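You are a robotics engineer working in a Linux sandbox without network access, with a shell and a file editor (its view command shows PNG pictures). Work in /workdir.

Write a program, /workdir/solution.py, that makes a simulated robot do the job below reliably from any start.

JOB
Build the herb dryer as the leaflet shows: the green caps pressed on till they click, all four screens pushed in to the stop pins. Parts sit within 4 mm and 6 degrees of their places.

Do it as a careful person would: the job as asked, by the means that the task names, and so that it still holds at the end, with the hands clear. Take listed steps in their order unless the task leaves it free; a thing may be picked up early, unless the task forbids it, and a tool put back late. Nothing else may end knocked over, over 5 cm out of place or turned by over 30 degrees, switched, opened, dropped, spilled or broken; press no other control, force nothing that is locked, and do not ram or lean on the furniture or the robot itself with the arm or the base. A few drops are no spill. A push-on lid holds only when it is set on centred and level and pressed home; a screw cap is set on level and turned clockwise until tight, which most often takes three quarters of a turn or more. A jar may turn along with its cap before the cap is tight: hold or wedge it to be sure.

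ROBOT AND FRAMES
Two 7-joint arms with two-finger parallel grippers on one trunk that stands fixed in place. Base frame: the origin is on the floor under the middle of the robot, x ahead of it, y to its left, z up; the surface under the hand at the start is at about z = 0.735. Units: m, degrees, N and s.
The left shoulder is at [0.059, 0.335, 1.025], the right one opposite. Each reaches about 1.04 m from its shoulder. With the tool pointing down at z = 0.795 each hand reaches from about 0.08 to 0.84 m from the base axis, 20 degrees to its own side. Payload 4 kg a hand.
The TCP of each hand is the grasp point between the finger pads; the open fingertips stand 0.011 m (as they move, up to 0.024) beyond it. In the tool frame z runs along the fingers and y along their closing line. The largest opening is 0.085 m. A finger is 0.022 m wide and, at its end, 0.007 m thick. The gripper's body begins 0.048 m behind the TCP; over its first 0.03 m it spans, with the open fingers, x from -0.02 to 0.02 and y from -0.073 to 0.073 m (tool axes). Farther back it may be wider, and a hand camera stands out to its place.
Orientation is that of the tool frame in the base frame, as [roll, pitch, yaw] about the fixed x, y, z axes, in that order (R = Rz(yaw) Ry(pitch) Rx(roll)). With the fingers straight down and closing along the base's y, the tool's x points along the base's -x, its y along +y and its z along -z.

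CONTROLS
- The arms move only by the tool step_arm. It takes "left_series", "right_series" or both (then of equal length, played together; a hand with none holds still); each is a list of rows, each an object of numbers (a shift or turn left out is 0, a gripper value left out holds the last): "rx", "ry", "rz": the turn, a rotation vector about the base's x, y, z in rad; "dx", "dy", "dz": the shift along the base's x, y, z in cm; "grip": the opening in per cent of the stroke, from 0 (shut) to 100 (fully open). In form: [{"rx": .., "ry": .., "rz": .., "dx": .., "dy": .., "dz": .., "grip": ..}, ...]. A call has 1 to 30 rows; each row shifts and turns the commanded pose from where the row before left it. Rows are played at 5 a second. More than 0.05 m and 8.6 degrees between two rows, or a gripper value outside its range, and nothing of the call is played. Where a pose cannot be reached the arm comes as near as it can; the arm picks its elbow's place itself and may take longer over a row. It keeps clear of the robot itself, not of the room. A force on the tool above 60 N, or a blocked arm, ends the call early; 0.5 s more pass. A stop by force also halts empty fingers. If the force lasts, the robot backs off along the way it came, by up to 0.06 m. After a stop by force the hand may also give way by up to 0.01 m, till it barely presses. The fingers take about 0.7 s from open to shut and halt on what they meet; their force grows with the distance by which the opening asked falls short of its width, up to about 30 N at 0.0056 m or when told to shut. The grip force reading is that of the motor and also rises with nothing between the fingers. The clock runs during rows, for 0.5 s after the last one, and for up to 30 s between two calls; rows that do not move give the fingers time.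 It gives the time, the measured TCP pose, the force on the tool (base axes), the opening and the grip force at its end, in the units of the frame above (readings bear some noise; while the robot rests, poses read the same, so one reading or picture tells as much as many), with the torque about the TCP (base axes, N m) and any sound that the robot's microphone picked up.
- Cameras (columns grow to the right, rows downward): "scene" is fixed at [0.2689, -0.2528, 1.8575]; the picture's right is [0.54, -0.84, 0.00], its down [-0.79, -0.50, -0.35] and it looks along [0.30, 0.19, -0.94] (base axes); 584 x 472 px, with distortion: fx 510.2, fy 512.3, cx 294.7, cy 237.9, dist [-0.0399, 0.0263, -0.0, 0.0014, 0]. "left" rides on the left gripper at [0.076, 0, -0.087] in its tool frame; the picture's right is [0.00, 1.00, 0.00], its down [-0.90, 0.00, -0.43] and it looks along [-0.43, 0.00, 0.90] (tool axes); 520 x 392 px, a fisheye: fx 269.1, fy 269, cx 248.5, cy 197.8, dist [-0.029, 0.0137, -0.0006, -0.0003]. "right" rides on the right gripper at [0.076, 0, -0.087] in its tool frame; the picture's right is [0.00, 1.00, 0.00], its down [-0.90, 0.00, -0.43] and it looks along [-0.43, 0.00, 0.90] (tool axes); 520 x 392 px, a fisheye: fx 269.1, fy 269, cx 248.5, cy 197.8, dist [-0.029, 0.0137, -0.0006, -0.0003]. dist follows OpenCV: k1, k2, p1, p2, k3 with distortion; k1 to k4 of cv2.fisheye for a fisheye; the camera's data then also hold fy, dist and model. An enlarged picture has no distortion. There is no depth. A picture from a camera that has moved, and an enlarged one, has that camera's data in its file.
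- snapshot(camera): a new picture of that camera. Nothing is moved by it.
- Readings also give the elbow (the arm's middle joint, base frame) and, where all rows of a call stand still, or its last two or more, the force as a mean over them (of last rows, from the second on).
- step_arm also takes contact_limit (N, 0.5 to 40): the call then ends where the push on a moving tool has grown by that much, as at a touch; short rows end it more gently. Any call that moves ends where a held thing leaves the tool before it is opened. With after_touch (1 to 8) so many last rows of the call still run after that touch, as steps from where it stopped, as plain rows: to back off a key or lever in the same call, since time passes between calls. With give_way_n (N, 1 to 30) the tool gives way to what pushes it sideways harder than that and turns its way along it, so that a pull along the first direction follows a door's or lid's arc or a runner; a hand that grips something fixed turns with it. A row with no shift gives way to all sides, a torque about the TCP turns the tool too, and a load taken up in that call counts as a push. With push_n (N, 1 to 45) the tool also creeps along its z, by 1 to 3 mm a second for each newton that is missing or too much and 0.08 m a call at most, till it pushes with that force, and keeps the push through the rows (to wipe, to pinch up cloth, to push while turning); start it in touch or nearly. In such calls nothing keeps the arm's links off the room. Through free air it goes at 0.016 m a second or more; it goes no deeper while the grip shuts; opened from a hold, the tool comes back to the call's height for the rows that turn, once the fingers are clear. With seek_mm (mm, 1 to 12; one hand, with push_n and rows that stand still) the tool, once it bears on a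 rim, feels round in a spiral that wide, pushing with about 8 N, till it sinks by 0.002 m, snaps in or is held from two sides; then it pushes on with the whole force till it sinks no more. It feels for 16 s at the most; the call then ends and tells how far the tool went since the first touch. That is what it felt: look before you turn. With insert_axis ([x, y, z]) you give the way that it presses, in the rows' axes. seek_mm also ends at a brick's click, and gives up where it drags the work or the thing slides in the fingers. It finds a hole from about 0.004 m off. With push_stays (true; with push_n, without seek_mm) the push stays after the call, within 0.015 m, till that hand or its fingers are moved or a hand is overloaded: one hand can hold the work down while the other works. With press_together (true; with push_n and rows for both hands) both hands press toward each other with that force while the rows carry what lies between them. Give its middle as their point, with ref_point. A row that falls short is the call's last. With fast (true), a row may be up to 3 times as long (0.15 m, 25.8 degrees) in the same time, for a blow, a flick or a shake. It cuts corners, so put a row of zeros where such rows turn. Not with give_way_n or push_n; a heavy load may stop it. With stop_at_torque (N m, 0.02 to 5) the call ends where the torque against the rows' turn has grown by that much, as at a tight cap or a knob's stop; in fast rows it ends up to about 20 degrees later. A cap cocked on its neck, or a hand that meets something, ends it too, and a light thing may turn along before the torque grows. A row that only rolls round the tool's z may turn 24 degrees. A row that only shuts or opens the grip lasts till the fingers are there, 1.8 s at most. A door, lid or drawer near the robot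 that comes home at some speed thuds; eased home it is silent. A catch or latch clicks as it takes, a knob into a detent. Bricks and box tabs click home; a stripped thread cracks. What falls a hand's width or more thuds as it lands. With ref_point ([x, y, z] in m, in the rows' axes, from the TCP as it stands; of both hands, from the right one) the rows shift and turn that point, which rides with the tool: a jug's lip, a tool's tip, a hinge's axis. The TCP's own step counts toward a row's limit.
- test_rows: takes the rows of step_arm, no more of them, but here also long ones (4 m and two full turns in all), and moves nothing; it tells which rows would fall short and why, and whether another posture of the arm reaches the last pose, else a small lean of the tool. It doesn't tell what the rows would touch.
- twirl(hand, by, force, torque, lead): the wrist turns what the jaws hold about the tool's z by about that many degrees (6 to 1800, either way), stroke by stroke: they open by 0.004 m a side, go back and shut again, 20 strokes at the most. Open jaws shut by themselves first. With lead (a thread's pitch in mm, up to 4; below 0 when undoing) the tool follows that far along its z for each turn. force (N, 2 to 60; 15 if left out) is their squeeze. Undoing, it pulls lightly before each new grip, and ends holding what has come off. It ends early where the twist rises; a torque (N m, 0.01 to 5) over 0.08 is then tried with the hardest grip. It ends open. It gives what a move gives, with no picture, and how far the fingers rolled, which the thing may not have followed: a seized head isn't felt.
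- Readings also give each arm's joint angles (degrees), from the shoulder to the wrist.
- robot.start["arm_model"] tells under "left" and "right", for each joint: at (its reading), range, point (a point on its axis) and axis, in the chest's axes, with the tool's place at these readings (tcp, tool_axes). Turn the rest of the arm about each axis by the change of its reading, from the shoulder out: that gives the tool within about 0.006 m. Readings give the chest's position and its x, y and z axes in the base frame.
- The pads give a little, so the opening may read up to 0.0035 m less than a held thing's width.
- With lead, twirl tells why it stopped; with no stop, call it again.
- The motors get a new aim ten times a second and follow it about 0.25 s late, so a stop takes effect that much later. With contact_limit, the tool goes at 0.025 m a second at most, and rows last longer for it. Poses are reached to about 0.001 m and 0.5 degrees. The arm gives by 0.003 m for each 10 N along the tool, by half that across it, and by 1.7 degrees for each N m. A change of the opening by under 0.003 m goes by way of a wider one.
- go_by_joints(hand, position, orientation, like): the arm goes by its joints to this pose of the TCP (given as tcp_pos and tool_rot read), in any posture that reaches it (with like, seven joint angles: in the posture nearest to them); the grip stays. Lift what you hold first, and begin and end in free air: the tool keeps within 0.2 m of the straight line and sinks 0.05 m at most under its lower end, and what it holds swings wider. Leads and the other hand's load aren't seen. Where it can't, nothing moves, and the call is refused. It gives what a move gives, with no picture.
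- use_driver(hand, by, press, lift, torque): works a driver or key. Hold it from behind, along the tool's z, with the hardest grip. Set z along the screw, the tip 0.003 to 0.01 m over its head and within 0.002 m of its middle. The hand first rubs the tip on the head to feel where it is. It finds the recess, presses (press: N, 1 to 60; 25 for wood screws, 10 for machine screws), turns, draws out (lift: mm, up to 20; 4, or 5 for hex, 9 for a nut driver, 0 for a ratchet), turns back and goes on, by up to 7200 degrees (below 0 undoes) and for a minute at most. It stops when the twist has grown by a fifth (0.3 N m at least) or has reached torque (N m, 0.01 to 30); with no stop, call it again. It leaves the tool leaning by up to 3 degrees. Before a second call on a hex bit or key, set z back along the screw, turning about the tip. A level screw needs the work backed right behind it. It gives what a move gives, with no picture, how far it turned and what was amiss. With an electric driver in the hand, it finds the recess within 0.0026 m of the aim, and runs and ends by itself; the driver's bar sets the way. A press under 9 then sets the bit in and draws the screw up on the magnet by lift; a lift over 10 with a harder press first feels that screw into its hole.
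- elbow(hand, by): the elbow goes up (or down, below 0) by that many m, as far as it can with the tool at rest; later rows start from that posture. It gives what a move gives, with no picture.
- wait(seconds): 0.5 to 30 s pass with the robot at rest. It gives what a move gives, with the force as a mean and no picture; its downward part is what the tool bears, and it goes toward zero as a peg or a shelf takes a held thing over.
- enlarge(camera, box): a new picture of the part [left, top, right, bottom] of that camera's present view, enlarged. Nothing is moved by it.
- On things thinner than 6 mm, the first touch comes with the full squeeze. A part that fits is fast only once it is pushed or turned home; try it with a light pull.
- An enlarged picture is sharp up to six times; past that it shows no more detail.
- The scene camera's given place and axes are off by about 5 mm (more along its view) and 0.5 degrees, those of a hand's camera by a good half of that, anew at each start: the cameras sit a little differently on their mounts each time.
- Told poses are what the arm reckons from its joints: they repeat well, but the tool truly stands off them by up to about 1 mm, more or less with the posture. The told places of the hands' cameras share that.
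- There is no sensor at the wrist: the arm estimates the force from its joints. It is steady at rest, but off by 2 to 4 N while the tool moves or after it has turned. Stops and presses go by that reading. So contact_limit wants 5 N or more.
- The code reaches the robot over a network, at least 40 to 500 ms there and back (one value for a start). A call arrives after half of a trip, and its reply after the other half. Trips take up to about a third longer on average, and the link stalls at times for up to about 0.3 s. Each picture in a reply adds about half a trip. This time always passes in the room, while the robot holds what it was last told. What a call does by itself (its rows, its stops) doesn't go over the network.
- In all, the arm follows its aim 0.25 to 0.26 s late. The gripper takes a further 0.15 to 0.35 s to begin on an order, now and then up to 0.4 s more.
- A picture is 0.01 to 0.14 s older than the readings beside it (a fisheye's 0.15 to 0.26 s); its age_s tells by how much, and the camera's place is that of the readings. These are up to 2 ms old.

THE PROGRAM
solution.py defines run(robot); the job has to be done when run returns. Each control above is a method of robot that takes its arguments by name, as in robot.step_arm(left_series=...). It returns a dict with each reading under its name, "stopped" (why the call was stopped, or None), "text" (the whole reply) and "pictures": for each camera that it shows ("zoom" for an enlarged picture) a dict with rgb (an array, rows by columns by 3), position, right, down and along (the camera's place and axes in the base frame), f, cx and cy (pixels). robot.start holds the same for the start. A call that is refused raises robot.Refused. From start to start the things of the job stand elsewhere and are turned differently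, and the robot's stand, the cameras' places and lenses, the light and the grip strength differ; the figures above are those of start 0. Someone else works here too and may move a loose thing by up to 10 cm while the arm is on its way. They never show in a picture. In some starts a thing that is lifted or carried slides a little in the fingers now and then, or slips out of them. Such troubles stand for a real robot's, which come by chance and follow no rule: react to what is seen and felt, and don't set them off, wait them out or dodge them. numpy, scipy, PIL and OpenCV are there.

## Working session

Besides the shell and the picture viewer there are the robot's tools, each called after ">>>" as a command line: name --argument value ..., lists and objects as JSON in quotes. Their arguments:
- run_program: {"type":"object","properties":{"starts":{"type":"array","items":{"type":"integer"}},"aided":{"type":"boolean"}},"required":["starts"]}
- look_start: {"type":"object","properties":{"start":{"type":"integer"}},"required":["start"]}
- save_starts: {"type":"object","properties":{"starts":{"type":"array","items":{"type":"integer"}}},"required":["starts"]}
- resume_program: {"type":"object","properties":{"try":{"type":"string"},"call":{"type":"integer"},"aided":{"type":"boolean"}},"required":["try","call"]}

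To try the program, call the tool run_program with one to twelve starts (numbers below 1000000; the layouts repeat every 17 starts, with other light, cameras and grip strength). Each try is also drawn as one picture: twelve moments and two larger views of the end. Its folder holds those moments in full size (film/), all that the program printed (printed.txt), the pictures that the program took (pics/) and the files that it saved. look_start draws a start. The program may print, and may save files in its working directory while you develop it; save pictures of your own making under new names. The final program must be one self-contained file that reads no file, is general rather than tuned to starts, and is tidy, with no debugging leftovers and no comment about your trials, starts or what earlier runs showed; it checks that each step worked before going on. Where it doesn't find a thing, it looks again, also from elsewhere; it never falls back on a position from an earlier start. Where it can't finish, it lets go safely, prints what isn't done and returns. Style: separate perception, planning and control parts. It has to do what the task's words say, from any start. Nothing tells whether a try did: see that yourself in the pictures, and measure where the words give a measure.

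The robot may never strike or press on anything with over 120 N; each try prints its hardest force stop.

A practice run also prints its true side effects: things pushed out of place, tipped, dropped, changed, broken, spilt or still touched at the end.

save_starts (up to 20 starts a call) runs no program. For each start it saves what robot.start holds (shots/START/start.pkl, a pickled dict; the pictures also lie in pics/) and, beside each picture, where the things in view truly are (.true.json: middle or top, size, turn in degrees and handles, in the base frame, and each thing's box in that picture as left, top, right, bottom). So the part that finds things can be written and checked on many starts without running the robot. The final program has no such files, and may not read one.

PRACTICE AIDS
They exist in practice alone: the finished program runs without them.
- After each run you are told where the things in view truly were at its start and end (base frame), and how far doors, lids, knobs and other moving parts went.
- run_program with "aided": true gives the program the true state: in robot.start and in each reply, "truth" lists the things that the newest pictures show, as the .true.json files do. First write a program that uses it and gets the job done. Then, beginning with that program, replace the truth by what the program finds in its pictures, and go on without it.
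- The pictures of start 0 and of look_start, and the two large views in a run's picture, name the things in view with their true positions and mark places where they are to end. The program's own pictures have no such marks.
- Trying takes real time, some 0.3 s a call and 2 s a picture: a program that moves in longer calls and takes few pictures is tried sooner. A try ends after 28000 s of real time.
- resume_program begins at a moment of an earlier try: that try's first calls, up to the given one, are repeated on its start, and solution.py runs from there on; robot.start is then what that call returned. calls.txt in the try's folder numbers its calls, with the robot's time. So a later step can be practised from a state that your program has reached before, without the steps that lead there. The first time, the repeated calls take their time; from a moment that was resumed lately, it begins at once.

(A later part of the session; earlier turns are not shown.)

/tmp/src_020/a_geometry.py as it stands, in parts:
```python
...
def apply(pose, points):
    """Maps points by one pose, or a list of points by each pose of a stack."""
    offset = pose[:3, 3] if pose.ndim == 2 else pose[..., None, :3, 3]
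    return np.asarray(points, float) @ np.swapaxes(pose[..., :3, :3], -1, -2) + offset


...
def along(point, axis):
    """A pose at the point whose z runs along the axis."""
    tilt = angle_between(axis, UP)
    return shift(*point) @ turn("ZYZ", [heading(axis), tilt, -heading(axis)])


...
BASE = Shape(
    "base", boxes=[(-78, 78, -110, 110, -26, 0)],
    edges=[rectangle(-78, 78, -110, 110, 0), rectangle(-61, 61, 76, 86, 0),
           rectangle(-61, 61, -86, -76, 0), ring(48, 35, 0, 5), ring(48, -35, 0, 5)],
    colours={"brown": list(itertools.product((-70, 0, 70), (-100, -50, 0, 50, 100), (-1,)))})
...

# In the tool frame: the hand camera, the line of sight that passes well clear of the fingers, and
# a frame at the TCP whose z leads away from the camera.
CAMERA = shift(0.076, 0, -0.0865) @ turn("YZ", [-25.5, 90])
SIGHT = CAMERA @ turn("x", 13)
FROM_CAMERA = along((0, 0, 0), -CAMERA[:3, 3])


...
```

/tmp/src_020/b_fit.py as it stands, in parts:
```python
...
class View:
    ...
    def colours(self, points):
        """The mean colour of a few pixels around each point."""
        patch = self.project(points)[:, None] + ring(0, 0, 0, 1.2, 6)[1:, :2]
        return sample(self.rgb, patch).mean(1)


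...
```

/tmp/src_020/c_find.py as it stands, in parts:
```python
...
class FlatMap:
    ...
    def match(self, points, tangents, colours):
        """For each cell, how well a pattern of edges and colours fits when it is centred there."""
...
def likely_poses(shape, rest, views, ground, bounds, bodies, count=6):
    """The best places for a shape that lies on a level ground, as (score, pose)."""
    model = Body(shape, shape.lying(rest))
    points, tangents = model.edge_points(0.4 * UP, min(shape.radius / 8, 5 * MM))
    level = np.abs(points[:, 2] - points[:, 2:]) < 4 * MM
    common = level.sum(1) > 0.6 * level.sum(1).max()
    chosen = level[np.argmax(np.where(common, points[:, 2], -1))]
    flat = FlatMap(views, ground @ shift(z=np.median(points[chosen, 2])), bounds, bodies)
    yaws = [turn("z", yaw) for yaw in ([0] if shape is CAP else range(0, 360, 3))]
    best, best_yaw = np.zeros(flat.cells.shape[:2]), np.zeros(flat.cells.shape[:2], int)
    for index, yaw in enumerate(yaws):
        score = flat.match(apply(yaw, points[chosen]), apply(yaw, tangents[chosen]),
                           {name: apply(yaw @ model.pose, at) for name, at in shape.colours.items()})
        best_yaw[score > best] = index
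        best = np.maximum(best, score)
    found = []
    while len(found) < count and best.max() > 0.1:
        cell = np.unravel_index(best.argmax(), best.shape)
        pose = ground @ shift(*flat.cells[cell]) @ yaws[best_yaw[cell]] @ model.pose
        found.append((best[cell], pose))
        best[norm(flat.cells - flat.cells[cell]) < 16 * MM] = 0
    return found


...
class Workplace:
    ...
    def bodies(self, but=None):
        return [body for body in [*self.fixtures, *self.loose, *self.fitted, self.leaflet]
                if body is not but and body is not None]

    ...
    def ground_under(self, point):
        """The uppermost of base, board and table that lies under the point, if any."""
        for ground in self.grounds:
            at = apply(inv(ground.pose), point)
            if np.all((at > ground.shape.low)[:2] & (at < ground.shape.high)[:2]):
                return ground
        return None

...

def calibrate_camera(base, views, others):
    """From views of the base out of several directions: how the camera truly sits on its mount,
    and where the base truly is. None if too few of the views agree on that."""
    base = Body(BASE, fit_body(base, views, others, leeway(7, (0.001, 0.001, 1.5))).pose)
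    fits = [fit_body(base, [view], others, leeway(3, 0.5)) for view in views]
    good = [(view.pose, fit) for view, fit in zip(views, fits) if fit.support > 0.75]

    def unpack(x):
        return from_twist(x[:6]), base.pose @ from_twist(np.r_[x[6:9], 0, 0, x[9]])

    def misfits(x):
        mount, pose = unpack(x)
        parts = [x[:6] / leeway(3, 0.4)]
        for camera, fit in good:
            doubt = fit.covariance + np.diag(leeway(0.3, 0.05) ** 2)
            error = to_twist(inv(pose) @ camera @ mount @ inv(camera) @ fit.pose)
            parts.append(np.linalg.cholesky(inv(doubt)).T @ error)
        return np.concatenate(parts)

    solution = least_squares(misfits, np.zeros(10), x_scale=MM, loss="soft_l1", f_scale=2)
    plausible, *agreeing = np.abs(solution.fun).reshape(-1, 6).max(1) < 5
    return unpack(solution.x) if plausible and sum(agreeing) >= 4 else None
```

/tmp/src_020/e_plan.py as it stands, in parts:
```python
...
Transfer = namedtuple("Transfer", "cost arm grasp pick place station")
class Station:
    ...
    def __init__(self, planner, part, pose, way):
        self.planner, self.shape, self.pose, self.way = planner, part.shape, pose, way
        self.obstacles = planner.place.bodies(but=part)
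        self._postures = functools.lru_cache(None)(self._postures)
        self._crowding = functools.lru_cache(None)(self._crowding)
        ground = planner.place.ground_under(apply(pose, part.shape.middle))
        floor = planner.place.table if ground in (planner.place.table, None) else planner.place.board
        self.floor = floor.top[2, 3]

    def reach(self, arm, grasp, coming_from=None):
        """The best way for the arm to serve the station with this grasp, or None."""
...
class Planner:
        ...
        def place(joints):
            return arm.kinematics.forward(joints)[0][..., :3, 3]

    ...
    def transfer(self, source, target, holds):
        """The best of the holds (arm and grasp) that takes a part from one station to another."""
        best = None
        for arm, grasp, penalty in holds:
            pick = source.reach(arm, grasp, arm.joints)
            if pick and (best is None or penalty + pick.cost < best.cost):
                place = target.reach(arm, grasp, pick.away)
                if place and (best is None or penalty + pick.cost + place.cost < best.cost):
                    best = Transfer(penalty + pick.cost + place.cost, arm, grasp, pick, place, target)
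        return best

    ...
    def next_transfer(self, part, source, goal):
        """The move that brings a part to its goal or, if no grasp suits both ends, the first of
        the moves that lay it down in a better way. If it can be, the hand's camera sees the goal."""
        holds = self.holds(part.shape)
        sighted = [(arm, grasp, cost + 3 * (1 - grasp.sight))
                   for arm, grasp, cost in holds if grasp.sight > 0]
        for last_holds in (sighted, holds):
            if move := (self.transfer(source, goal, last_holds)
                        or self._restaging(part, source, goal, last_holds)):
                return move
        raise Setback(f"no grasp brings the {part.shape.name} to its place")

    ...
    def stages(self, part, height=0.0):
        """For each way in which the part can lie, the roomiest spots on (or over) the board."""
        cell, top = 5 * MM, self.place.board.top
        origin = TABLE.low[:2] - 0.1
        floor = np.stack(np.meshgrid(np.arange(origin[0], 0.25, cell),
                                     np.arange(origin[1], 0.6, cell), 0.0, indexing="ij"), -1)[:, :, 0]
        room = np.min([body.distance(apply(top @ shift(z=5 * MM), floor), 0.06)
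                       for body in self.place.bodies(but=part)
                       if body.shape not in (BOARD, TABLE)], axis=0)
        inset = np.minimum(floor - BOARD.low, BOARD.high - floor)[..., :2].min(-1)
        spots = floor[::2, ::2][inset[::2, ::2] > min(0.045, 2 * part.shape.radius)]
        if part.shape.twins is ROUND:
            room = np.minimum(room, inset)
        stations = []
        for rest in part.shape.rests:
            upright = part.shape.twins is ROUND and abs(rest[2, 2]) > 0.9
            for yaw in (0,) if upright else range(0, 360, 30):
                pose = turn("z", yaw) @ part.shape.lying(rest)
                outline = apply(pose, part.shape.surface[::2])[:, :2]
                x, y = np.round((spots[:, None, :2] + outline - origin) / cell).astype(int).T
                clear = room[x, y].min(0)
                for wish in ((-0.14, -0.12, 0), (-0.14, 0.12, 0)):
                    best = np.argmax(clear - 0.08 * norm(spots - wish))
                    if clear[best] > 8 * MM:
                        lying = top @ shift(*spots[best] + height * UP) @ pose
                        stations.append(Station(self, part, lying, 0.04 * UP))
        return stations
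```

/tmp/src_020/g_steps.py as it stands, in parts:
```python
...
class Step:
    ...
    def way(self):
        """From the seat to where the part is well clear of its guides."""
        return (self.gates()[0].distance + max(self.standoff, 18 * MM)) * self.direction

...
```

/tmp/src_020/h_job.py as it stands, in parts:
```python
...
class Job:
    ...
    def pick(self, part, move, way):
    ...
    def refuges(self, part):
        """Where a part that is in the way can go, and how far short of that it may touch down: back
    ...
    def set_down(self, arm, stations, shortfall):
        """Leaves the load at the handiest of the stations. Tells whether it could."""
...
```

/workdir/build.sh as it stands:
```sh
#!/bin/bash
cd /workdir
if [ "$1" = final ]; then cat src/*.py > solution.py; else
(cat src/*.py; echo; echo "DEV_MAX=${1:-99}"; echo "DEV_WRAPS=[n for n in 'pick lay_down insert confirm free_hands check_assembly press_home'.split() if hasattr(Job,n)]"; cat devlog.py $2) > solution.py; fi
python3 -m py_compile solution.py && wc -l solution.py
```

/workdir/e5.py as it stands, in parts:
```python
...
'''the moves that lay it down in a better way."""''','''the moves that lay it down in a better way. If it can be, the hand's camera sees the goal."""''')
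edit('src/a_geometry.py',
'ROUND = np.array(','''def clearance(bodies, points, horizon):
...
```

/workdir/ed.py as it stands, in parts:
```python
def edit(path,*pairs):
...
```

```bash
cd /workdir && cat src/h_job.py
```

```text
def unlike(views, target, degrees):
    """A penalty for directions that lie within so many degrees of an earlier view."""
    return lambda directions: sum(
        np.maximum(degrees - angle_between(directions, view.eye - target), 0) / 3 for view in views)


class Job:
    ATTEMPTS = 7
    LOOKOUTS = [(-0.09, 0.13), (-0.05, 0.44), (-0.09, -0.13), (-0.05, -0.44)]
    FURTHER_LOOKOUTS = [(0.15, -0.3), (-0.16, -0.28), (0.12, 0.0), (0.15, 0.3), (-0.16, 0.28)]
    NUDGES = [(0, 0)] * 3 + [(0, 0.6), (0, -0.6), (0, 0), (1, 0), (-1, 0), (0, 1.2), (0, -1.2)]

    def __init__(self, robot):
        self.arms = [Arm(robot, hand) for hand in HANDS]
        self.arms[0].other, self.arms[1].other = reversed(self.arms)
        self.parked = set()
        self.place = self.planner = self.origin = None
        self.steps, self.unheard_snaps = [], 0

    def run(self):
        self.get_bearings()
        self.steps = assembly_steps(self.place.base)
        self.assemble(survey_first=True)
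        self.check_assembly()
        self.assemble(survey_first=False)

    def assemble(self, survey_first):
        """Works through the open steps. After a setback it looks over the whole table again."""
        while steps := self.open_steps():
            step = max(steps, key=lambda step: any(map(step.is_entered, self.place.loose)))
            try:
                if survey_first:
                    self.free_hands()
                    self.survey(steps)
                    survey_first = False
                else:
                    self.fit_part(step)
                    self.secure_caps()
            except Setback as setback:
                print(f"{step.name}: {setback}")
                step.setbacks, survey_first = step.setbacks + 1, True
                if step.setbacks >= self.ATTEMPTS:
                    raise Setback(f"the {step.name} could not be fitted") from None

    def open_steps(self):
        """The steps that may be done now: the next one, or those of all caps that are still off."""
        steps = [step for step in self.steps if step.part is None]
        return [step for step in steps if step is steps[0] or step.shape is steps[0].shape is CAP]

    def check_assembly(self):
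        """Looks over the finished dryer and reopens the steps whose parts seem to have moved."""
        views, dryer = [], Body(DRYER, self.place.base.pose)
        for _ in range(3):
            views = self.look_closely(dryer, dryer.surface, views, np.array([-1, 0, 0.8]), 30)
        self.place.line_up([[view] for view in views], [self.place.base], dryer.middle, [])
        for step in [step for step in self.steps if not self.looks_seated(step, views)]:
            self.reopen(step)

    def looks_seated(self, step, views):
        part = Body(step.shape, step.part.pose)
        return (self.place.refit(part, [part.pose], views, leeway(2, 1), part.middle)
                and step.is_seated(part))

    def reopen(self, step):
        if step.part:
            self.place.fitted.remove(step.part)
            self.place.loose.append(step.part)
            step.part = None

    def stand_clear(self):
        """Empties the hands and takes them away from the work."""
        for action in [self.free_hands] + [functools.partial(self.park, arm) for arm in self.arms]:
            try:
                if self.planner:
                    action()
            except Setback as setback:
                print(f"While standing clear: {setback}")

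    # ---- getting about

    def swing(self, arm, goal):
        """Takes the arm to a posture by a free path; by another one if the robot refuses it."""
        for tries_left in reversed(range(4)):
            try:
                for posture in self.planner.route(arm, goal):
                    arm.swing_to(posture)
                return
            except Refusal:
                if not tries_left or arm.kinematics.is_refused(goal):
                    raise

    def park(self, arm):
        """Takes the arm out of the way; the other one first if that hems it in."""
        if arm not in self.parked:
            try:
                self.swing(arm, self.planner.parking[arm])
            except Blocked:
                for one in (arm.other, arm):
                    self.swing(one, self.planner.parking[one])
            self.parked.add(arm)

    def travel(self, arm, goal):
        self.park(arm.other)
        self.parked.discard(arm)
        self.swing(arm, goal)

    def arm_for(self, point):
        """The arm on the point's side; near the middle, the one that is already at work."""
        return min(self.arms, key=lambda arm: abs(arm.kinematics.shoulder[1] - point[1])
                   + 0.2 * (arm in self.parked))

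    # ---- looking

    def get_bearings(self):
        """Finds the base, calibrates both cameras on it and makes the arms agree on its place."""
        self.set_base(self.find_base())
        poses = []
        for arm in self.arms:
            poses.append(self.calibrate(arm))
            self.set_base(stepped(poses[0], step_between(poses[0], poses[-1]) / 2))
        for arm, pose in zip(self.arms, poses):
            arm.bias = shift(*self.place.base.pose[:3, 3] - pose[:3, 3])

    def set_base(self, pose):
        self.place = Workplace(pose)
        self.planner = Planner(self.place, self.arms)

    def find_base(self):
        for rise in range(3):
            for arm in self.arms:
                if rise:
                    arm.slide_to(shift(-0.05, 0, 0.05) @ arm.pose)
                view = arm.wide_view() if rise else arm.view_of(arm.first_picture)
                if (pose := find_base(view, TABLE_HEIGHT)) is not None:
                    return pose
        raise Setback("the dryer's base is nowhere to be seen")

    def calibrate(self, arm):
        """Looks at the base from several sides to find how the camera sits on the hand."""
        base, views = self.place.base, []
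        top = apply(base.pose, BASE.segments[:12, 0])

        def dislike(directions, tools):
            turns = [angle_between(tools[:, :3, 0], view.hand.pose[:3, 0]) for view in views]
            slant = (12, 38, 25, 38)[len(views) % 4]
            return (np.abs(angle_between(directions, UP) - slant) / 8
                    + unlike(views, base.middle, 35)(directions)
                    + sum(np.maximum(75 - turned, 0) / 12 for turned in turns))

        while len(views) < 10:
            self.travel(arm, self.planner.viewpoint(arm, top, 0.28, dislike, base))
            views += arm.close_views(top)
            if len(views) >= 4 and (found := calibrate_camera(base, views, self.place.bodies(base))):
                arm.mount, pose = found
                return pose
        raise Setback(f"the {arm.hand} camera does not show the base clearly")

    def survey(self, steps):
        """Looks over the table, from more places if need be, and finds the dryer and all loose
        parts, also those that the steps may have left in it."""
        views = []
        for lookouts in (self.LOOKOUTS, self.FURTHER_LOOKOUTS):
            spots = apply(self.place.board.top, np.c_[lookouts, [0] * len(lookouts)])
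            for spot in sorted(spots, key=lambda spot: self.arm_for(spot) in self.parked):
                views.append(self.overlook(self.arm_for(spot), spot))
            if not self.place.leaflet:
                self.place.find_leaflet(views)
            self.place.find_dryer(views)
            guesses = sum((step.stages_of_entry() for step in steps), self.place.parts_in_holders())
            self.place.find_loose_parts(views, guesses, thorough=lookouts is self.FURTHER_LOOKOUTS)
            if self.place.leaflet and not self.place.missing():
                return

    def overlook(self, arm, spot):
        def dislike(directions, tools):
            return (angle_between(directions, np.array([-0.15, 0, 1])) / 8
                    + angle_between(tools[:, :3, 0], np.array([-1, 0, 0])) / 30)

        self.travel(arm, self.planner.viewpoint(arm, spot[None] + 0.2 * UP, 0.22, dislike))
        if arm.gap < 0.08:
            arm.set_gap(0.085)
        return arm.wide_view()

    def look_closely(self, part, points, views, wish, slant):
        """One more close view of a part, unlike the earlier ones, at about that slant to `wish`."""
        arm = self.arm_for(part.middle)

        def dislike(directions, _):
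            return (np.abs(angle_between(directions, wish) - slant) / 15
                    + unlike(views, part.middle, 1.2 * slant + 10)(directions))

        distance = 0.18 + 0.8 * part.shape.radius
        self.travel(arm, self.planner.viewpoint(arm, points, distance, dislike, part))
        return [*views, *arm.close_views(points)]

    def inspect_loose(self, part):
        views = []
        for _ in range(2):
            views = self.look_closely(part, part.surface, views, UP, 22)
        found = self.place.measure_loose(part, views)
        if found and part.shape is CAP and abs(part.pose[2, 2]) < 0.8:
            if mouth_evidence(part, views, self.place.bodies(part)) < 0.5:
                end = -np.sign(part.pose[0, 2]) * part.pose[:3, 2]
                views = self.look_closely(part, part.surface, views, end + 0.8 * UP, 0)
                found = self.place.measure_loose(part, views)
        if not found:
            raise Setback(f"the {part.shape.name} is not where it was")

    def inspect(self, part, step):
        """Measures a part that is not yet fitted, in the dryer or wherever it lies."""
        if step.is_entered(part):
            views, wish = [], step.direction + 0.6 * UP
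            for _ in range(3):
                views = self.look_closely(part, self.with_margin(part), views, wish, 40)
            if self.measure_entered(part, step, [[view] for view in views]):
                return
        self.inspect_loose(part)

    @staticmethod
    def with_margin(part):
        return np.vstack([part.surface, ring(*part.middle - 0.01 * UP, 0.035, 8)])

    def measure_entered(self, part, step, outlooks, hands=()):
        """Measures a part, which may have slid home, against its guides. Tells whether two
        outlooks or more show both."""
        mark = apply(part.pose, step.mark)
        trims = self.place.line_up(outlooks, step.guides, mark, list(hands))
        outlooks = [views for views, trim in zip(outlooks, trims) if trim is not None]
        guesses = [part.pose, part.nearest_twin(step.seat())]
        return len(outlooks) > 1 and bool(
            self.place.refit(part, guesses, sum(outlooks, []), leeway(2, 1), mark, hands))

    def measure_load(self, arm, outlooks=None, point=None):
        """Finds how the part sits in the hand; by the hand's own camera if no outlooks are given."""
        part = arm.load
        if outlooks is None:
            outlooks, point = [arm.close_views(part.surface)], arm.pose[:3, 3]
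        fit = fit_held(part, arm.trim @ arm.pose, arm.hold, outlooks,
                       [arm.body, *self.place.bodies(part)], point)
        if not (fit.support > 0.5 if len(outlooks) > 1 else is_exact(part.shape, fit)):
            raise Setback(f"the {part.shape.name} does not sit in the fingers as it should")
        part.pose = fit.pose

    # ---- handling

    def fit_part(self, step):
        """Moves a part, as often as it takes, till it is known to sit in a place of its kind."""
        part = self.choose_part(step)
        for _ in range(6):
            self.inspect(part, step)
            if step.is_seated(part):
                self.accept(part, step)
            else:
                self.advance(part, step)
            if part in self.place.fitted + step.misfits:
                return
        raise Setback(f"the {part.shape.name} does not come to sit in its place")

    def accept(self, part, step):
        part.pose, step.part = step.resting_pose(part), part
        self.place.loose.remove(part)
        self.place.fitted.append(part)

    def advance(self, part, step):
        """Makes one move with a part: to its seat, or to where a better grasp can take it."""
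        if step.is_entered(part):
            goal = Station(self.planner, part, part.pose, -step.offset(part))
            move = self.planner.transfer(goal, goal, self.planner.holds(part.shape))
            if move is None:
                raise Setback(f"no hand gets at the {part.shape.name}")
            self.origin = None
            self.pick(part, move, np.zeros(3))
        else:
            upright = part.shape in IN_HOLDERS and part.pose[2, 2] > 0.9
            source = Station(self.planner, part, part.pose, UP * (0.07 if upright else 0.045))
            goal = self.seat_station(part, step)
            move = self.planner.next_transfer(part, source, goal)
            self.origin = source
            self.pick(part, move, source.way)
            self.travel(move.arm, move.place.away)
        if move.station is not goal:
            self.lay_down(move.arm, move.place)
        elif part.shape is CAP:
            self.leave_cap(move.arm, step, move.place)
        else:
            self.leave_part(move.arm, step, move.place)

    def seat_station(self, part, step):
        short = max(step.end, 0)
        return Station(self.planner, part, step.before_seat(short),
                       step.way - short * step.direction)

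    def choose_part(self, step):
        """The part that is easiest to bring to the seat, from the seat's own side if possible."""
        def effort(part):
            needed = step_between(part.pose, part.nearest_twin(step.seat()))
            tries = sum(norm(spot - part.middle) < 15 * MM for spot in step.tried_spots)
            return (not step.is_entered(part), norm(needed[:3]) + 0.2 * norm(needed[3:])
                    + 0.15 * tries + 0.35 * np.sign(step.side * needed[1]))

        parts = [part for part in self.place.loose
                 if part.shape is step.shape and part not in step.misfits]
        if not parts:
            step.misfits.clear()
            raise Setback(f"no {step.shape.name} that fits is in sight")
        part = min(parts, key=effort)
        step.tried_spots.append(part.middle)
        return part

    def pick(self, part, move, way):
        arm = move.arm
        part.pose = move.pick.pose
        self.park(arm.other)
        arm.set_gap(move.pick.opening)
        self.travel(arm, move.pick.outside)
        views = arm.close_views(part.surface)
        fit = self.place.refit(part, [part.pose], views, Workplace.FLAT, part.middle)
        if not (fit and is_exact(part.shape, fit)):
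            raise Setback(f"the {part.shape.name} is not where it was")
        tool = part.pose @ move.grasp.pose
        if not (arm.feel_to(tool @ shift(z=-0.6 * APPROACH), pace=6 * MM)
                and arm.feel_to(tool, pace=4 * MM)):
            arm.slide_to(tool @ shift(z=-APPROACH))
            raise Setback(f"the hand met something on its way to the {part.shape.name}")
        arm.grab(part, move.grasp.width)
        arm.slide_to(shift(*way) @ tool, pace=6 * MM)
        self.measure_load(arm)

    def lay_down(self, arm, reach):
        self.measure_load(arm)
        arm.feel_to(arm.tool_for(reach.pose))
        arm.let_go(reach.opening)

    def free_hands(self):
        for arm in self.arms:
            if arm.load and not any(self.set_down(arm, *option) for option in self.refuges(arm.load)):
                raise Setback("there is no place to lay a part down")

    def refuges(self, part):
        """Where a part that is in the way can go, and how far short of that it may touch down: back
        where it came from, or else as low over the board as may be."""
        origins = [self.origin] if self.origin else []
        yield origins, 12 * MM
        for height in (0, 0.008, 0.02, 0.04, 0.065):
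            yield self.planner.stages(part, height), np.inf
        yield origins, np.inf

    def set_down(self, arm, stations, shortfall):
        """Leaves the load at the handiest of the stations. Tells whether it could."""
        grasp = arm.grasp()
        reaches = filter(None, (station.reach(arm, grasp, arm.joints) for station in stations))
        if reach := min(reaches, key=lambda reach: reach.cost, default=None):
            self.travel(arm, reach.away)
            above, down = arm.pose, arm.tool_for(reach.pose)
            arm.feel_to(shift(z=above[2, 3] - down[2, 3]) @ down)
            if arm.feel_to(down) or arm.way_to(down) < shortfall:
                arm.let_go(reach.opening)
            else:
                arm.slide_to(above)
        return not arm.load

    # ---- fitting

    def post_watcher(self, arm, step, reach):
        """Has the other hand look down at the gates from aside, across the direction in which the
        holding hand's camera is blind to long edges; from a new place if it is watching them
        already. Gives the arms that watch them."""
        points = np.vstack([step.surroundings(gate, (6 * MM, 6 * MM, 0)) for gate in step.gates()])
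        own, former = ((one.pose @ CAMERA)[:3, 3] - points.mean(0) for one in (arm, arm.other))
        top, watching = points[np.argmax(points[:, 2])], arm.other not in self.parked
        blind = unit(own - own @ step.direction * step.direction) * (step.shape is not CAP)

        def dislike(directions, tools):
            return (np.maximum(np.abs(angle_between(directions, own) - 90) - 20, 0) / 6
                    + np.maximum(angle_between((tools @ CAMERA)[:, :3, 3] - top, UP) - 75, 0) / 2
                    + watching * np.maximum(45 - angle_between(directions, former), 0) / 4
                    + 8 * (directions @ blind) ** 2)

        try:
            posture = self.planner.viewpoint(arm.other, points, 0.25, dislike, arm.load,
                                             [reach.outside, reach.inside, reach.away])
            self.parked.discard(arm.other)
            self.swing(arm.other, posture)
        except Setback:
            return [arm]
        return [arm, arm.other]

    def sight(self, watchers, step, gate, line_up=True):
        """Measures the held part and what it goes into, in the same pictures."""
        arm = watchers[0]
        wide, near = (step.surroundings(gate, radius * MM) for radius in (40, 14))
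        for one in watchers if line_up else ():
            one.trim = LEVEL
        outlooks = [one.close_views(np.vstack([arm.load.surface, wide]), near) for one in watchers]
        opening = apply(step.held_at(gate.distance), gate.lead).mean(0)
        if line_up:
            trims = self.place.line_up(outlooks, gate.guides, opening, [arm.body])
            for one, trim in zip(watchers, trims):
                one.trim = LEVEL if trim is None else trim
        elif (step.shape is SCREEN
              and self.place.has_given_way(gate.guides, sum(outlooks, []), [arm.body])):
            raise Setback("the screen pushes the dryer along")
        self.measure_load(arm, outlooks, opening)

    def pass_gate(self, watchers, step, gate, nudge):
        """Lines the held part up before an opening and puts it in a little. Tells if it went in."""
        arm = watchers[0]
        for _ in range(3):
            self.sight(watchers, step, gate)
            waiting = step.held_at(gate.distance + step.standoff)
            if arm.load.is_near(waiting, 3, 1.5):
                break
            arm.feel_to(arm.tool_for(waiting))
        aside = shift(*np.array(nudge) * MM)
        arm.feel_to(arm.tool_for(aside @ step.held_at(gate.distance + 3 * MM)), pace=4 * MM)
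        before = arm.pose
        inside = aside @ step.held_at(gate.distance - step.probe)
        arm.feel_to(arm.tool_for(inside), pace=step.probe / 5)
        self.sight(watchers, step, gate, line_up=False)
        if step.distance_left(arm.load, gate) < gate.distance - 0.55 * step.probe:
            return True
        arm.slide_to(shift(*(step.standoff - 3 * MM) * step.direction) @ before, pace=4 * MM)
        return False

    def insert(self, arm, step, reach):
        """Takes the held part through its gates to the seat. Gives the arms that watch it."""
        start = arm.pose
        try:
            watchers = self.post_watcher(arm, step, reach)
            ahead = [gate for gate in step.gates()
                     if step.distance_left(arm.load, gate) > gate.distance - 3 * MM]
            for number, gate in enumerate(ahead):
                if number:
                    arm.feel_to(arm.tool_for(step.held_at(gate.distance + step.standoff)), 5 * MM)
                for misses, nudge in enumerate(self.NUDGES):
                    if misses in (2, 5):
                        watchers = self.post_watcher(arm, step, reach)
                    if self.pass_gate(watchers, step, gate, nudge):
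                        break
                else:
                    raise Setback(f"the {step.shape.name} does not go in")
            arm.feel_to(arm.tool_for(step.held_at(max(step.end, 4 * MM))), pace=4 * MM)
            arm.feel_to(arm.tool_for(step.held_at(step.end)), pace=MM)
        except Setback:
            back = (start[:3, 3] - arm.pose[:3, 3]) @ step.direction
            arm.feel_to(shift(*back * step.direction) @ arm.pose, limit=15)
            raise
        return watchers

    def leave_part(self, arm, step, reach):
        part, watchers = arm.load, self.insert(arm, step, reach)
        arm.let_go(reach.opening)
        outlooks = [one.close_views(self.with_margin(part)) for one in watchers]
        if self.measure_entered(part, step, outlooks, [arm.body]) and step.is_seated(part):
            self.accept(part, step)

    def leave_cap(self, arm, step, reach):
        """A cap does not snap onto every dowel, so it is tried on one after the other."""
        cap = arm.load
        while not self.snap_on(arm, step, reach):
            step.misfits.append(cap)
            arm.slide_to(arm.tool_for(shift(*step.way) @ step.seat()), pace=5 * MM)
            others = [(one, self.seat_station(cap, one).reach(arm, arm.grasp(), arm.joints))
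                      for one in self.open_steps() if cap not in one.misfits]
            step, reach = min(((one, reach) for one, reach in others if reach),
                              key=lambda entry: norm(entry[0].offset(cap)), default=(None, None))
            if step is None:
                return self.free_hands()
            self.travel(arm, reach.away)
        step.snapped = True
        arm.let_go(reach.opening)
        self.accept(cap, step)

    def snap_on(self, arm, step, reach):
        """Presses the held cap onto a dowel. Tells whether it clicked or else is fast, so that
        the frame comes along on a light pull."""
        snaps, frame = self.heard("snap"), step.frame.part
        watchers = self.insert(arm, step, reach)
        for pulls_left in (2, 1, 0):
            if self.heard("snap") == snaps:
                arm.slide_to(arm.tool_for(step.held_at(-9 * MM)), limit=16, pace=1.5 * MM)
            if self.heard("snap") > snaps or not pulls_left:
                self.unheard_snaps += self.heard("snap") == snaps
                return True
            arm.slide_to(shift(z=7 * MM) @ arm.pose, pace=3 * MM)
            views = sum((one.close_views(frame.surface) for one in watchers), [])
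            low, high = (fit_body(Body(FRAME, shift(z=rise) @ frame.pose), views,
                                  [arm.body, *self.place.bodies(frame)], leeway(1, 0.5)).support
                         for rise in (0, 6 * MM))
            if low > high - 0.05:
                return False

    def secure_caps(self):
        """Once a cap was heard to pop, presses on the caps, the latest first, till one clicks."""
        steps = [step for step in self.steps if step.shape is CAP and step.snapped]
        for part in reversed(self.place.fitted):
            if part.shape is CAP and self.fast_caps() < len(steps):
                self.press_home(part)
        if self.fast_caps() < len(steps):
            self.unheard_snaps -= self.fast_caps()
            for step in steps:
                step.snapped = False
                self.reopen(step)
            raise Setback("a cap has come loose")

    def press_home(self, cap):
        station = Station(self.planner, cap, cap.pose, 0.03 * UP)
        holds = [(arm, press, 0) for arm in self.arms for press in presses()]
        if move := self.planner.transfer(station, station, holds):
            arm, tool, snaps = move.arm, move.pick.pose @ move.grasp.pose, self.heard("snap")
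            self.travel(arm, move.pick.away)
            arm.set_gap(0)
            for force in (12, 22):
                if self.heard("snap") == snaps:
                    arm.slide_to(shift(z=3 * MM) @ tool, pace=5 * MM)
                    arm.slide_to(shift(z=-force * MM) @ tool, limit=force, pace=1.5 * MM)
            arm.slide_to(shift(*station.way) @ tool)

    def heard(self, sound):
        return sum(arm.sounds.count(sound) for arm in self.arms)

    def fast_caps(self):
        return self.heard("snap") + self.unheard_snaps - self.heard("pop")


def run(robot):
    job = Job(robot)
    try:
        job.run()
        outcome = "The herb dryer is built."
    except Setback as setback:
        left = ", ".join(step.name for step in job.steps if step.part is None) or "everything"
        outcome = f"Stopped because {setback}. Not done: {left}."
    job.stand_clear()
    print(outcome)
```

```bash
cd /workdir && ./build.sh final && awk 'length>100 {print FILENAME": "FNR": "length}' src/*.py; python3 -m pyflakes solution.py 2>&1 | head; python3 - <<'E'
import ast,re
src=open('solution.py').read()
t=ast.parse(src)
names=[]
for n in ast.walk(t):
    if isinstance(n,(ast.FunctionDef,ast.ClassDef)): names.append(n.name)
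for n in t.body:
    if isinstance(n,ast.Assign):
        for x in n.targets:
            if isinstance(x,ast.Name): names.append(x.id)
for n in set(names):
    if len(re.findall(r'\b'+n+r'\b',src))<2: print('unused',n)
E
cat devlog.py; cat x_drop.py; cat sm.sh
```

```text
2494 solution.py
src/c_find.py: 80: 101
src/e_plan.py: 100: 101
src/e_plan.py: 334: 102
src/e_plan.py: 344: 101
src/e_plan.py: 378: 103
src/h_job.py: 155: 101
src/h_job.py: 236: 101
src/h_job.py: 338: 102
python3.13: No module named pyflakes
unused FROM_CAMERA


# ---------------- development logging (not part of the final program)
import pickle as _pickle, time as _time, traceback as _tb
_LOG = open("log.txt", "w"); _FITS = open("fits.pkl", "wb"); _S = dict(n=0, clock=0.0, fit=0, quiet=0, truth={})
def _log(*a): print(f"[{_S['n']} {_S['clock']:.0f}s]", *a, file=_LOG, flush=True)
def _r(v, k=1): return "(" + " ".join(f"{x:.{k}f}" for x in v) + ")"
def _pp(T): return _r(T[:3, 3] * 1000) + _r(Rotation.from_matrix(T[:3, :3]).as_euler("xyz", degrees=True))
def _tw(t): return _r(t[:3] * 1000) + _r(np.degrees(t[3:]))
class _Proxy:
    def __init__(s, robot): s._r = robot; s.start = robot.start; s.Refused = robot.Refused
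    def __getattr__(s, name):
        def call(**kw):
            try: r = getattr(s._r, name)(**kw)
            except s.Refused as e:
                _log("REFUSED", name, e, kw if name == 'go_by_joints' else '', _S.get('joints')); raise
            _S['n'] += 1; _S['clock'] = r.get('clock', _S['clock'])
            for k, p in (r.get('pictures') or {}).items(): p['tag'] = f"{_S['n']:03d}_{k}"
            for t in r.get('truth') or []:
                key = (t['name'], tuple(t['centre']), t.get('yaw'), t.get('tilt'))
                if key not in _S['truth']: _S['truth'][key] = 1; _log("  truth", *key)
            if 'left_joint angles' in r: _S['joints'] = (r['left_joint angles'], r['right_joint angles'])
            if name in ('snapshot', 'enlarge'):
                for x in r['text'].split('\n'):
                    if 'heard' in x: _log("  >", name, x[:100])
                return r
            h = kw.get('hand') or ('left' if 'left_series' in kw else 'right')
            extra = [x[:150] for x in r['text'].split('\n') if x and not x.startswith(('left_', 'right_', 'chest', 'clock', 'left joints', 'right joints', 'truth'))]
            rows = kw.get(h + '_series')
            what = f"rows{len(rows)}" + _r([10 * sum(x.get(k, 0) for x in rows) for k in ('dx', 'dy', 'dz')]) + (f" grip{rows[-1]['grip']:.0f}" if 'grip' in rows[-1] else '') + ''.join(f" {k}={v}" for k, v in kw.items() if 'series' not in k) if rows else name
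            if name != 'wait' or extra: _log("  >", h[0], what, _r(np.array(r[h + '_tcp_pos']) * 1000), 'F' + _r(r[h + '_contact_force'], 0), f"gap{r[h + '_finger_gap'] * 1000:.1f}", *extra)
            return r
        return call
_vinit = View.__init__
def _view_init(s, picture, *a): _vinit(s, picture, *a); s.tag = picture.get('tag'); s.meta = {k: picture.get(k) for k in ('f', 'cx', 'cy', 'dist', 'model')}
View.__init__ = _view_init
def _dumpv(views): return [(v.tag, v.meta, v.pose, v.hand.pose, v.hand.shape.boxes[4, 1, 0] * 2, v.board_tint) for v in views]
_fit_body = fit_body
def fit_body(body, views, others, spread, frame=None):
    f = _fit_body(body, views, others, spread, frame); _S['fit'] += 1
    _pickle.dump(dict(id=_S['fit'], call=_S['n'], shape=body.shape.name, pose=body.pose, views=_dumpv(views), others=[(o.shape.name, o.pose) for o in others], spread=spread, frame=frame, out=f.pose, support=f.support), _FITS); _FITS.flush()
    mid = shift(*body.shape.middle)
    _log("    fit" if _S['quiet'] else "  fit", f"#{_S['fit']}", body.shape.name, f"s{f.support:.2f}", _pp(f.pose), 'd' + _tw(step_between(body.pose @ mid, f.pose @ mid)))
    return f
def _wrap(cls, name, after=None, quiet=False, before=None):
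    real = getattr(cls, name)
    def f(s, *a, **k):
        _log(name.upper(), before(s, *a) if before else ''); _S['quiet'] += quiet
        try: r = real(s, *a, **k)
        except Setback as e:
            if not hasattr(e, 'told'): e.told = 1; _log("SETBACK in", name, e)
            raise
        finally: _S['quiet'] -= quiet
        if after: _log(name.upper(), '->', after(s, r, *a))
        return r
    setattr(cls, name, f)
def _desc(s, m, part, src, goal):
    t = lambda T: f"{angle_between(T[:3, 2], -UP):.0f}{'^' if T[2, 0] > 0.05 else 'v' if T[2, 0] < -0.05 else ''}/{heading(T[:, 0] if abs(T[2, 0]) < .9 else T[:, 2]):.0f}"
    return f"{m.arm.hand} {t(m.pick.pose @ m.grasp.pose)}>{t(m.place.pose @ m.grasp.pose)} area{m.grasp.area} cost{m.cost:.1f} {_pp(m.grasp.pose)}" + ('' if m.station is goal else ' STAGE ' + _pp(m.place.pose))
_wrap(Job, 'calibrate', lambda s, r, arm: f"{arm.hand} mount {_tw(to_twist(arm.mount))} base {_pp(r)}", True)
_wrap(Job, 'survey', lambda s, r, *a: f"missing {[m.name for m in s.place.missing()]} leaflet {s.place.leaflet and _pp(s.place.leaflet.pose)} " + ' '.join(b.shape.name.split()[-1] + _r(b.middle * 1000, 0) for b in s.place.loose), True)
_wrap(Job, 'fit_part', before=lambda s, step: f"===== {step.name}")
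_wrap(Job, 'inspect', lambda s, r, p, st: _pp(p.pose), True)
_wrap(Job, 'measure_entered', lambda s, r, p, st, *a: f"seen={r} " + _pp(p.pose) + f" ENTERED seated={st.is_seated(p)} off" + _r(st.offset(p) * 1000) + _r(np.degrees(step_between(p.nearest_twin(st.seat()), p.pose)[3:])) + ('' if r else 'UNSEEN'))
_wrap(Workplace, 'line_up', lambda s, r, *a: ' '.join('None' if t is None else _r(t[:3, 3] * 1000) for t in r), True)
_wrap(Job, 'post_watcher', lambda s, r, arm, st, *a: f"{len(r)} angle {angle_between(*[apply(x.pose @ CAMERA, np.zeros(3)) - apply(st.held_at(st.gates()[0].distance), st.gates()[0].lead).mean(0) for x in s.arms]):.0f}")
_wrap(Job, 'pass_gate', lambda s, r, *a: r)
_wrap(Job, 'measure_load', lambda s, r, arm, *a: 'mid' + _r(arm.load.middle * 1000) + f' tilt{angle_between(arm.load.pose[:3, 2], UP):.1f} slid' + _tw(to_twist(inv(arm.trim @ arm.pose) @ arm.load.pose @ inv(arm.hold))) + f" s{_S['held']:.2f}", True)
_fit_held = fit_held
def fit_held(*a): f = _fit_held(*a); _S['held'] = f.support; return f
_wrap(Workplace, 'has_given_way', lambda s, r, *a: r, True)
_wrap(Workplace, 'find_dryer', lambda s, r, *a: _pp(s.base.pose), True)
_wrap(Job, 'snap_on', lambda s, r, arm, st, *a: f'{st.name} {r}')
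_free = Job.survey
def _count(s, g):
    _S['setbacks'] = _S.get('setbacks', -1) + 1
    if _S['setbacks'] > DEV_MAX: raise RuntimeError('too many setbacks')
    _free(s, g)
Job.survey = _count
_wrap(Planner, 'next_transfer', _desc)
for _n in DEV_WRAPS: _wrap(Job, _n)
_run = run
def run(robot):
    for h in HANDS: robot.start['pictures'][h]['tag'] = '000_' + h
    t = _time.time()
    try: _run(_Proxy(robot))
    except Exception: _log("CRASH", _tb.format_exc()); print(_tb.format_exc()[-100:])
    print(f"calls {_S['n']} clock {_S['clock']:.0f} real {_time.time() - t:.0f} cpu {_time.process_time():.0f}")

# practice only: lets parts fall on their way, to exercise the recovery
import zlib as _z
_travel = Job.travel; _D = {}
def _drop(s, arm, goal):
    if not _D:
        rng = np.random.default_rng(_z.crc32(np.asarray(arm.first_picture['rgb']).tobytes()))
        first = [FRAME, RAIL, PIN][rng.choice(3, p=(.45, .35, .2))]; order = [FRAME, RAIL, PIN, SCREEN]
        _D.update({sh: (rng.integers(2) * (sh is not SCREEN), rng.uniform(0, 1)) for sh in order[order.index(first):]}, x=0)
    sh = arm.load and arm.load.shape
    if sh in _D and sum(p.shape is sh for p in s.place.fitted) == _D[sh][0]:
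        f = _D.pop(sh)[1]; s.park(arm.other); s.parked.discard(arm)
        r = [arm.joints] + s.planner.route(arm, goal); k = f * (len(r) - 1)
        for q in r[1:int(k) + 1]: arm.swing_to(q)
        arm.swing_to(r[int(k)] + (k % 1) * (r[int(k) + 1] - r[int(k)]))
        _log('DROP', sh.name, f, _pp(arm.load.pose)); print('DROP', sh.name, round(f, 2), _r(arm.load.middle * 1000, 0))
        arm.set_gap(arm.gap + 0.006); arm.set_gap(0)
    _travel(s, arm, goal)
Job.travel = _drop
_steps = assembly_steps
def assembly_steps(base): return [s for s in _steps(base) if s.shape is not CAP][:7]
Job.check_assembly = lambda s: None
Job.ATTEMPTS = 4
#!/bin/bash
# short story of a run
for r in "$@"; do echo "== $r"; grep -E "SETBACK|FIT_PART|NEXT_TRANSFER ->|ENTERED|PASS_GATE|SNAP_ON ->|CHECK_A|leant|sound|hear|REFUSED|CRASH" /workdir/runs/$r/log.txt | python3 -c "
import sys,re
o=''
for l in sys.stdin:
    n=l.split()[0][1:];l=l.split('] ',1)[1].strip()
    if l.startswith('FIT_PART'): o+='\n'+n+' '+''.join(w[0] for w in l.split('===== ')[1].replace('of the ','').split())+':'
    elif l.startswith('NEXT'): w=l.split();o+=' '+w[2][0]+w[3]+' '+w[4][4:]+('*' if 'STAGE' in l else '')
    elif l.startswith('PASS'): o+=' G' if 'True' in l else ' miss' if 'False' in l else ''
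    elif 'MEASURE_ENTERED' in l and 'seated=' not in l: pass
    elif 'ENTERED' in l: o+=' '+l.split('seated=')[1][0]+l.split(' off')[1]
    elif 'SETBACK' in l: o+=' !!'+n+l[10:]
    elif l.startswith('>'): o+=' <'+n+' '+re.sub(r'.*(sound|hear)','',l)[:40].strip()+'>'
    else: o+=' '+l[:60]
print(o.strip())"; done
```

```bash
cd /workdir && cat ed.py && grep -n FROM_CAMERA src/*.py *.py | head; python3 - <<'E'
from ed import edit
edit('src/a_geometry.py',
'''# In the tool frame: the hand camera, the line of sight that passes well clear of the fingers, and
# a frame at the TCP whose z leads away from the camera.
''','''# In the tool frame: the hand camera, and its line of sight that passes well clear of the fingers.
''',
'''FROM_CAMERA = along((0, 0, 0), -CAMERA[:3, 3])
''','')
edit('src/c_find.py',
'''        score = flat.match(apply(yaw, points[chosen]), apply(yaw, tangents[chosen]),
                           {name: apply(yaw @ model.pose, at) for name, at in shape.colours.items()})
''','''        colours = {name: apply(yaw @ model.pose, at) for name, at in shape.colours.items()}
        score = flat.match(apply(yaw, points[chosen]), apply(yaw, tangents[chosen]), colours)
''')
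edit('src/e_plan.py',
'''        ground = planner.place.ground_under(apply(pose, part.shape.middle))
        floor = planner.place.table if ground in (planner.place.table, None) else planner.place.board
        self.floor = floor.top[2, 3]
''','''        ground = place.ground_under(apply(pose, part.shape.middle))
        self.floor = (place.table if ground in (place.table, None) else place.board).top[2, 3]
''',
'''        self.planner, self.shape, self.pose, self.way = planner, part.shape, pose, way
        self.obstacles = planner.place.bodies(but=part)
''','''        place = planner.place
        self.planner, self.shape, self.pose, self.way = planner, part.shape, pose, way
        self.obstacles = place.bodies(but=part)
''',
'''                place = target.reach(arm, grasp, pick.away)
                if place and (best is None or penalty + pick.cost + place.cost < best.cost):
                    best = Transfer(penalty + pick.cost + place.cost, arm, grasp, pick, place, target)
''','''                if place := target.reach(arm, grasp, pick.away):
                    cost = penalty + pick.cost + place.cost
                    if best is None or cost < best.cost:
                        best = Transfer(cost, arm, grasp, pick, place, target)
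''',
'''the first of
        the moves that lay it down in a better way. If it can be, the hand's camera sees the goal."""''',
'''the first of
        the moves that lay it down in a better way. If possible, the hand's camera sees the goal."""''',
'''        floor = np.stack(np.meshgrid(np.arange(origin[0], 0.25, cell),
                                     np.arange(origin[1], 0.6, cell), 0.0, indexing="ij"), -1)[:, :, 0]
''','''        axes = np.arange(origin[0], 0.25, cell), np.arange(origin[1], 0.6, cell), 0.0
        floor = np.stack(np.meshgrid(*axes, indexing="ij"), -1)[:, :, 0]
''')
edit('src/h_job.py',
'''        base, views = self.place.base, []
        top = apply(base.pose, BASE.segments[:12, 0])
''','''        base, views = self.place.base, []
        top, others = apply(base.pose, BASE.segments[:12, 0]), self.place.bodies(but=base)
''',
'calibrate_camera(base, views, self.place.bodies(base))','calibrate_camera(base, views, others)',
'''"""Finds how the part sits in the hand; by the hand's own camera if no outlooks are given."""''',
'''"""Finds how the part sits in the hand; without outlooks, by the hand's own camera."""''',
'''            if arm.load and not any(self.set_down(arm, *option) for option in self.refuges(arm.load)):''',
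'''            if arm.load and not any(self.set_down(arm, *one) for one in self.refuges(arm.load)):''')
E
./build.sh final; awk 'length>100 {print FILENAME": "FNR": "length}' src/*.py; cat par.sh; sed -n 1,200p fake.py
```

```text
def edit(path,*pairs):
    s=open(path).read()
    for a,b in zip(pairs[::2],pairs[1::2]):
        if isinstance(a,tuple):
            i=s.index(a[0]);j=s.index(a[1],i) if a[1] else len(s);s=s[:i]+b+s[j:]
        else:
            assert s.count(a)==1,(path,s.count(a),a);s=s.replace(a,b)
    open(path,'w').write(s)
src/a_geometry.py:383:FROM_CAMERA = along((0, 0, 0), -CAMERA[:3, 3])
ds.py:14:        tool=r['frame']@inv(FROM_CAMERA);k=max(p for p in picks if p<=r['call']);first=k not in hold
solution.py:383:FROM_CAMERA = along((0, 0, 0), -CAMERA[:3, 3])
2493 solution.py
#!/bin/bash
export OMP_NUM_THREADS=1 OPENBLAS_NUM_THREADS=1 PYTHONWARNINGS=ignore
s=$1; shift; printf "%s\n" "$@" | xargs -P2 -n1 python3 $s
"""kinematic dry run of the job with perfect perception: python3 fake.py starts..."""
from dev import *
import sys,dev,traceback
class Fake:
    class Refused(Exception): pass
    def __init__(s,n):
        s.start=start(n);s.clock=0;s.pics=0;s.swings=0
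        s.K={h:Kinematics(s.start['arm_model'][h],np.array(s.start['chest position'])) for h in HANDS}
        s.q={h:np.array(s.start[h+'_joint angles']) for h in HANDS};s.gap={h:0.085 for h in HANDS};s.width=0
    def reply(s):
        r={'stopped':None,'text':'','clock':s.clock}
        for h in HANDS:
            T=s.K[h].forward(s.q[h])[0]
            r.update({h+'_tcp_pos':T[:3,3],h+'_tool_rot':Rotation.from_matrix(T[:3,:3]).as_euler('xyz',degrees=True),h+'_joint angles':s.q[h],h+'_finger_gap':s.gap[h],h+'_contact_force':[0,0,0]})
        return r
    def wait(s,seconds): s.clock+=seconds+0.3;return s.reply()
    def go_by_joints(s,hand,position,orientation,like):
        s.swings+=1;s.clock+=np.abs(s.q[hand]-like).max()/20+1.2;s.q[hand]=np.array(like);return s.reply()
    def step_arm(s,left_series=None,right_series=None,**kw):
        h='left' if left_series else 'right';s.clock+=0.8
        for r in left_series or right_series:
            s.clock+=0.2
            if 'grip' in r: s.gap[h]=max(r['grip']*0.00085,s.width if r['grip']==0 else 0);continue
            if not r: continue
            T=stepped(s.K[h].forward(s.q[h])[0],np.array([r[k] for k in('dx','dy','dz','rx','ry','rz')])/[100,100,100,1,1,1])
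            for it in range(2):
                F=s.K[h].forward(s.q[h]+0.01*np.eye(8,7))[0];J=np.c_[F[:7,:3,3]-F[7,:3,3],Rotation.from_matrix(F[:7,:3,:3]@F[7,:3,:3].T).as_rotvec()].T/0.01
                s.q[h]=s.q[h]+np.linalg.pinv(J)@step_between(F[7],T)
        return s.reply()
    def snapshot(s,camera): s.pics+=1;return {'text':'','pictures':{camera:s.pic(camera)}}
    def enlarge(s,camera,box): s.pics+=1;return {'text':'','pictures':{'zoom':s.pic(camera)}}
    def pic(s,h):
        C=s.K[h].forward(s.q[h])[0]@CAMERA
        return dict(s.start['pictures'][h],position=C[:3,3],right=C[:3,0],down=C[:3,1],along=C[:3,2])
def describe(part,m):
    a=m.pick.pose@m.grasp.pose;b=m.place.pose@m.grasp.pose
    t=lambda T:f"{angle_between(T[:3,2],-UP):.0f}{'^' if T[2,0]>0.05 else 'v' if T[2,0]<-0.05 else ''}"
    return f"{part.shape.name.split()[-1][:3]}:{m.arm.hand[0]}{t(a)}>{t(b)},{m.grasp.span:.0f},c{m.cost:.0f}"
def dry(n,edit=None,only=None):
    Bs=truth(n);robot=Fake(n);out=[];t0=time.time()
    if edit: edit(Bs)
    try: leaf=pickle.load(open(f'/tmp/leaf{n}.pkl','rb'))
    except Exception:
        w=Workplace(Bs[0].pose);dev.fit_body=REAL['fit'];REAL['leaf'](w,start_views(n));leaf=w.leaflet and w.leaflet.pose;pickle.dump(leaf,open(f'/tmp/leaf{n}.pkl','wb'))
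    if leaf is None: out.append('NOLEAF')
    dev.find_base=lambda *a:Bs[0].pose
    dev.calibrate_camera=lambda *a:(LEVEL,Bs[0].pose)
    dev.fit_body=lambda b,*a,**k:Fit(b.pose,1.0,np.diag(a[2]**2))
    dev.colour_match=dev.mouth_evidence=lambda *a:1.0
    Workplace.measure_loose=lambda *a:True
    kinds=dict(zip(sorted([b for b in Bs if b.shape is CAP],key=lambda b:b.pose[1,3]),(1,-1,1,-1)))
    def ins(s,arm,step,reach):
        p=arm.load;w=REAL['ins'](s,arm,step,reach);arm.slide_to(arm.tool_for(step.seat()))
        if p.shape is CAP and kinds[p]*step.side*step.rail.x>0: arm.sounds.append('snap')
        return w
    def pw(s,arm,step,reach):
        w=REAL['pw'](s,arm,step,reach);c=np.vstack([step.surroundings(g,0.006) for g in step.gates()]);e=[(a.pose@CAMERA)[:3,3] for a in w]
        hid=np.any([b.hides(c,e[-1]) for b in s.place.bodies(arm.load)+[arm.body]],axis=0).mean()
        out[-1]+=f"|{angle_between(e[0]-c.mean(0),e[-1]-c.mean(0)):.0f}"+(f"h{hid:.1f}" if hid>0.25 else '');return w
    Job.post_watcher=pw
    Job.insert=ins
    def fl(w,v): w.leaflet=None if leaf is None else Body(LEAFLET,leaf)
    def fp(w,v,g,thorough): w.loose=[b for b in Bs[1:] if b not in w.fitted]
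    Workplace.find_leaflet=fl;Workplace.find_loose_parts=fp
    def nt(s,part,src,goal):
        t=time.time();m=REAL['nt'](s,part,src,goal);robot.width=m.grasp.width
        out.append(describe(part,m)+('' if m.station is goal else '*')+(f'({time.time()-t:.0f}s)' if time.time()-t>6 else ''));return m
    def rt(s,arm,goal):
        t=time.time()
        try: r=REAL['rt'](s,arm,goal)
        except Setback:
            o=[arm.other.joints];ends=np.array([arm.joints,goal])
            out.append(f"\n  ROUTE {arm.hand} load {arm.load and arm.load.shape.name} room {s.room(arm,ends,o)} armroom {s.arm_room(arm,ends,o)} {ends.round().tolist()} {[pp(T) for T in arm.kinematics.forward(ends)[0]]}\n");raise
        path=np.vstack([np.linspace(a,b,20) for a,b in zip([arm.joints]+r,r)]);f=s.footing(arm,path);z=arm.kinematics.forward(path)[0][:,2,3].max()
        if f.min()<min(f[0],f[-1],0.1)-0.021: out.append(f'[foot {f.min()*100:.0f}]')
        if z>1.33: out.append(f'[z{z:.2f}{"L" if arm.load else ""}]')
        if time.time()-t>15: out.append(f'[route {len(r)} {time.time()-t:.0f}s]')
        return r
    Planner.next_transfer=nt;Job.ATTEMPTS=2;Planner.route=rt
    dev.print=lambda *a:out.append(' '.join(map(str,a))) if len(a)==1 and not a[0].startswith('Stopped because the r') and 'could not be fitted' not in a[0] else None
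    try: run(robot)
    except Exception: traceback.print_exc()
    print(n,f'clock {robot.clock:.0f} pics {robot.pics} swings {robot.swings} cpu {time.time()-t0:.0f}',*out,flush=True)
REAL=dict(fit=fit_body,leaf=Workplace.find_leaflet,nt=Planner.next_transfer,rt=Planner.route,ins=Job.insert,pw=Job.post_watcher)
if __name__=='__main__':
    for n in sys.argv[1:]: dry(int(n))
```

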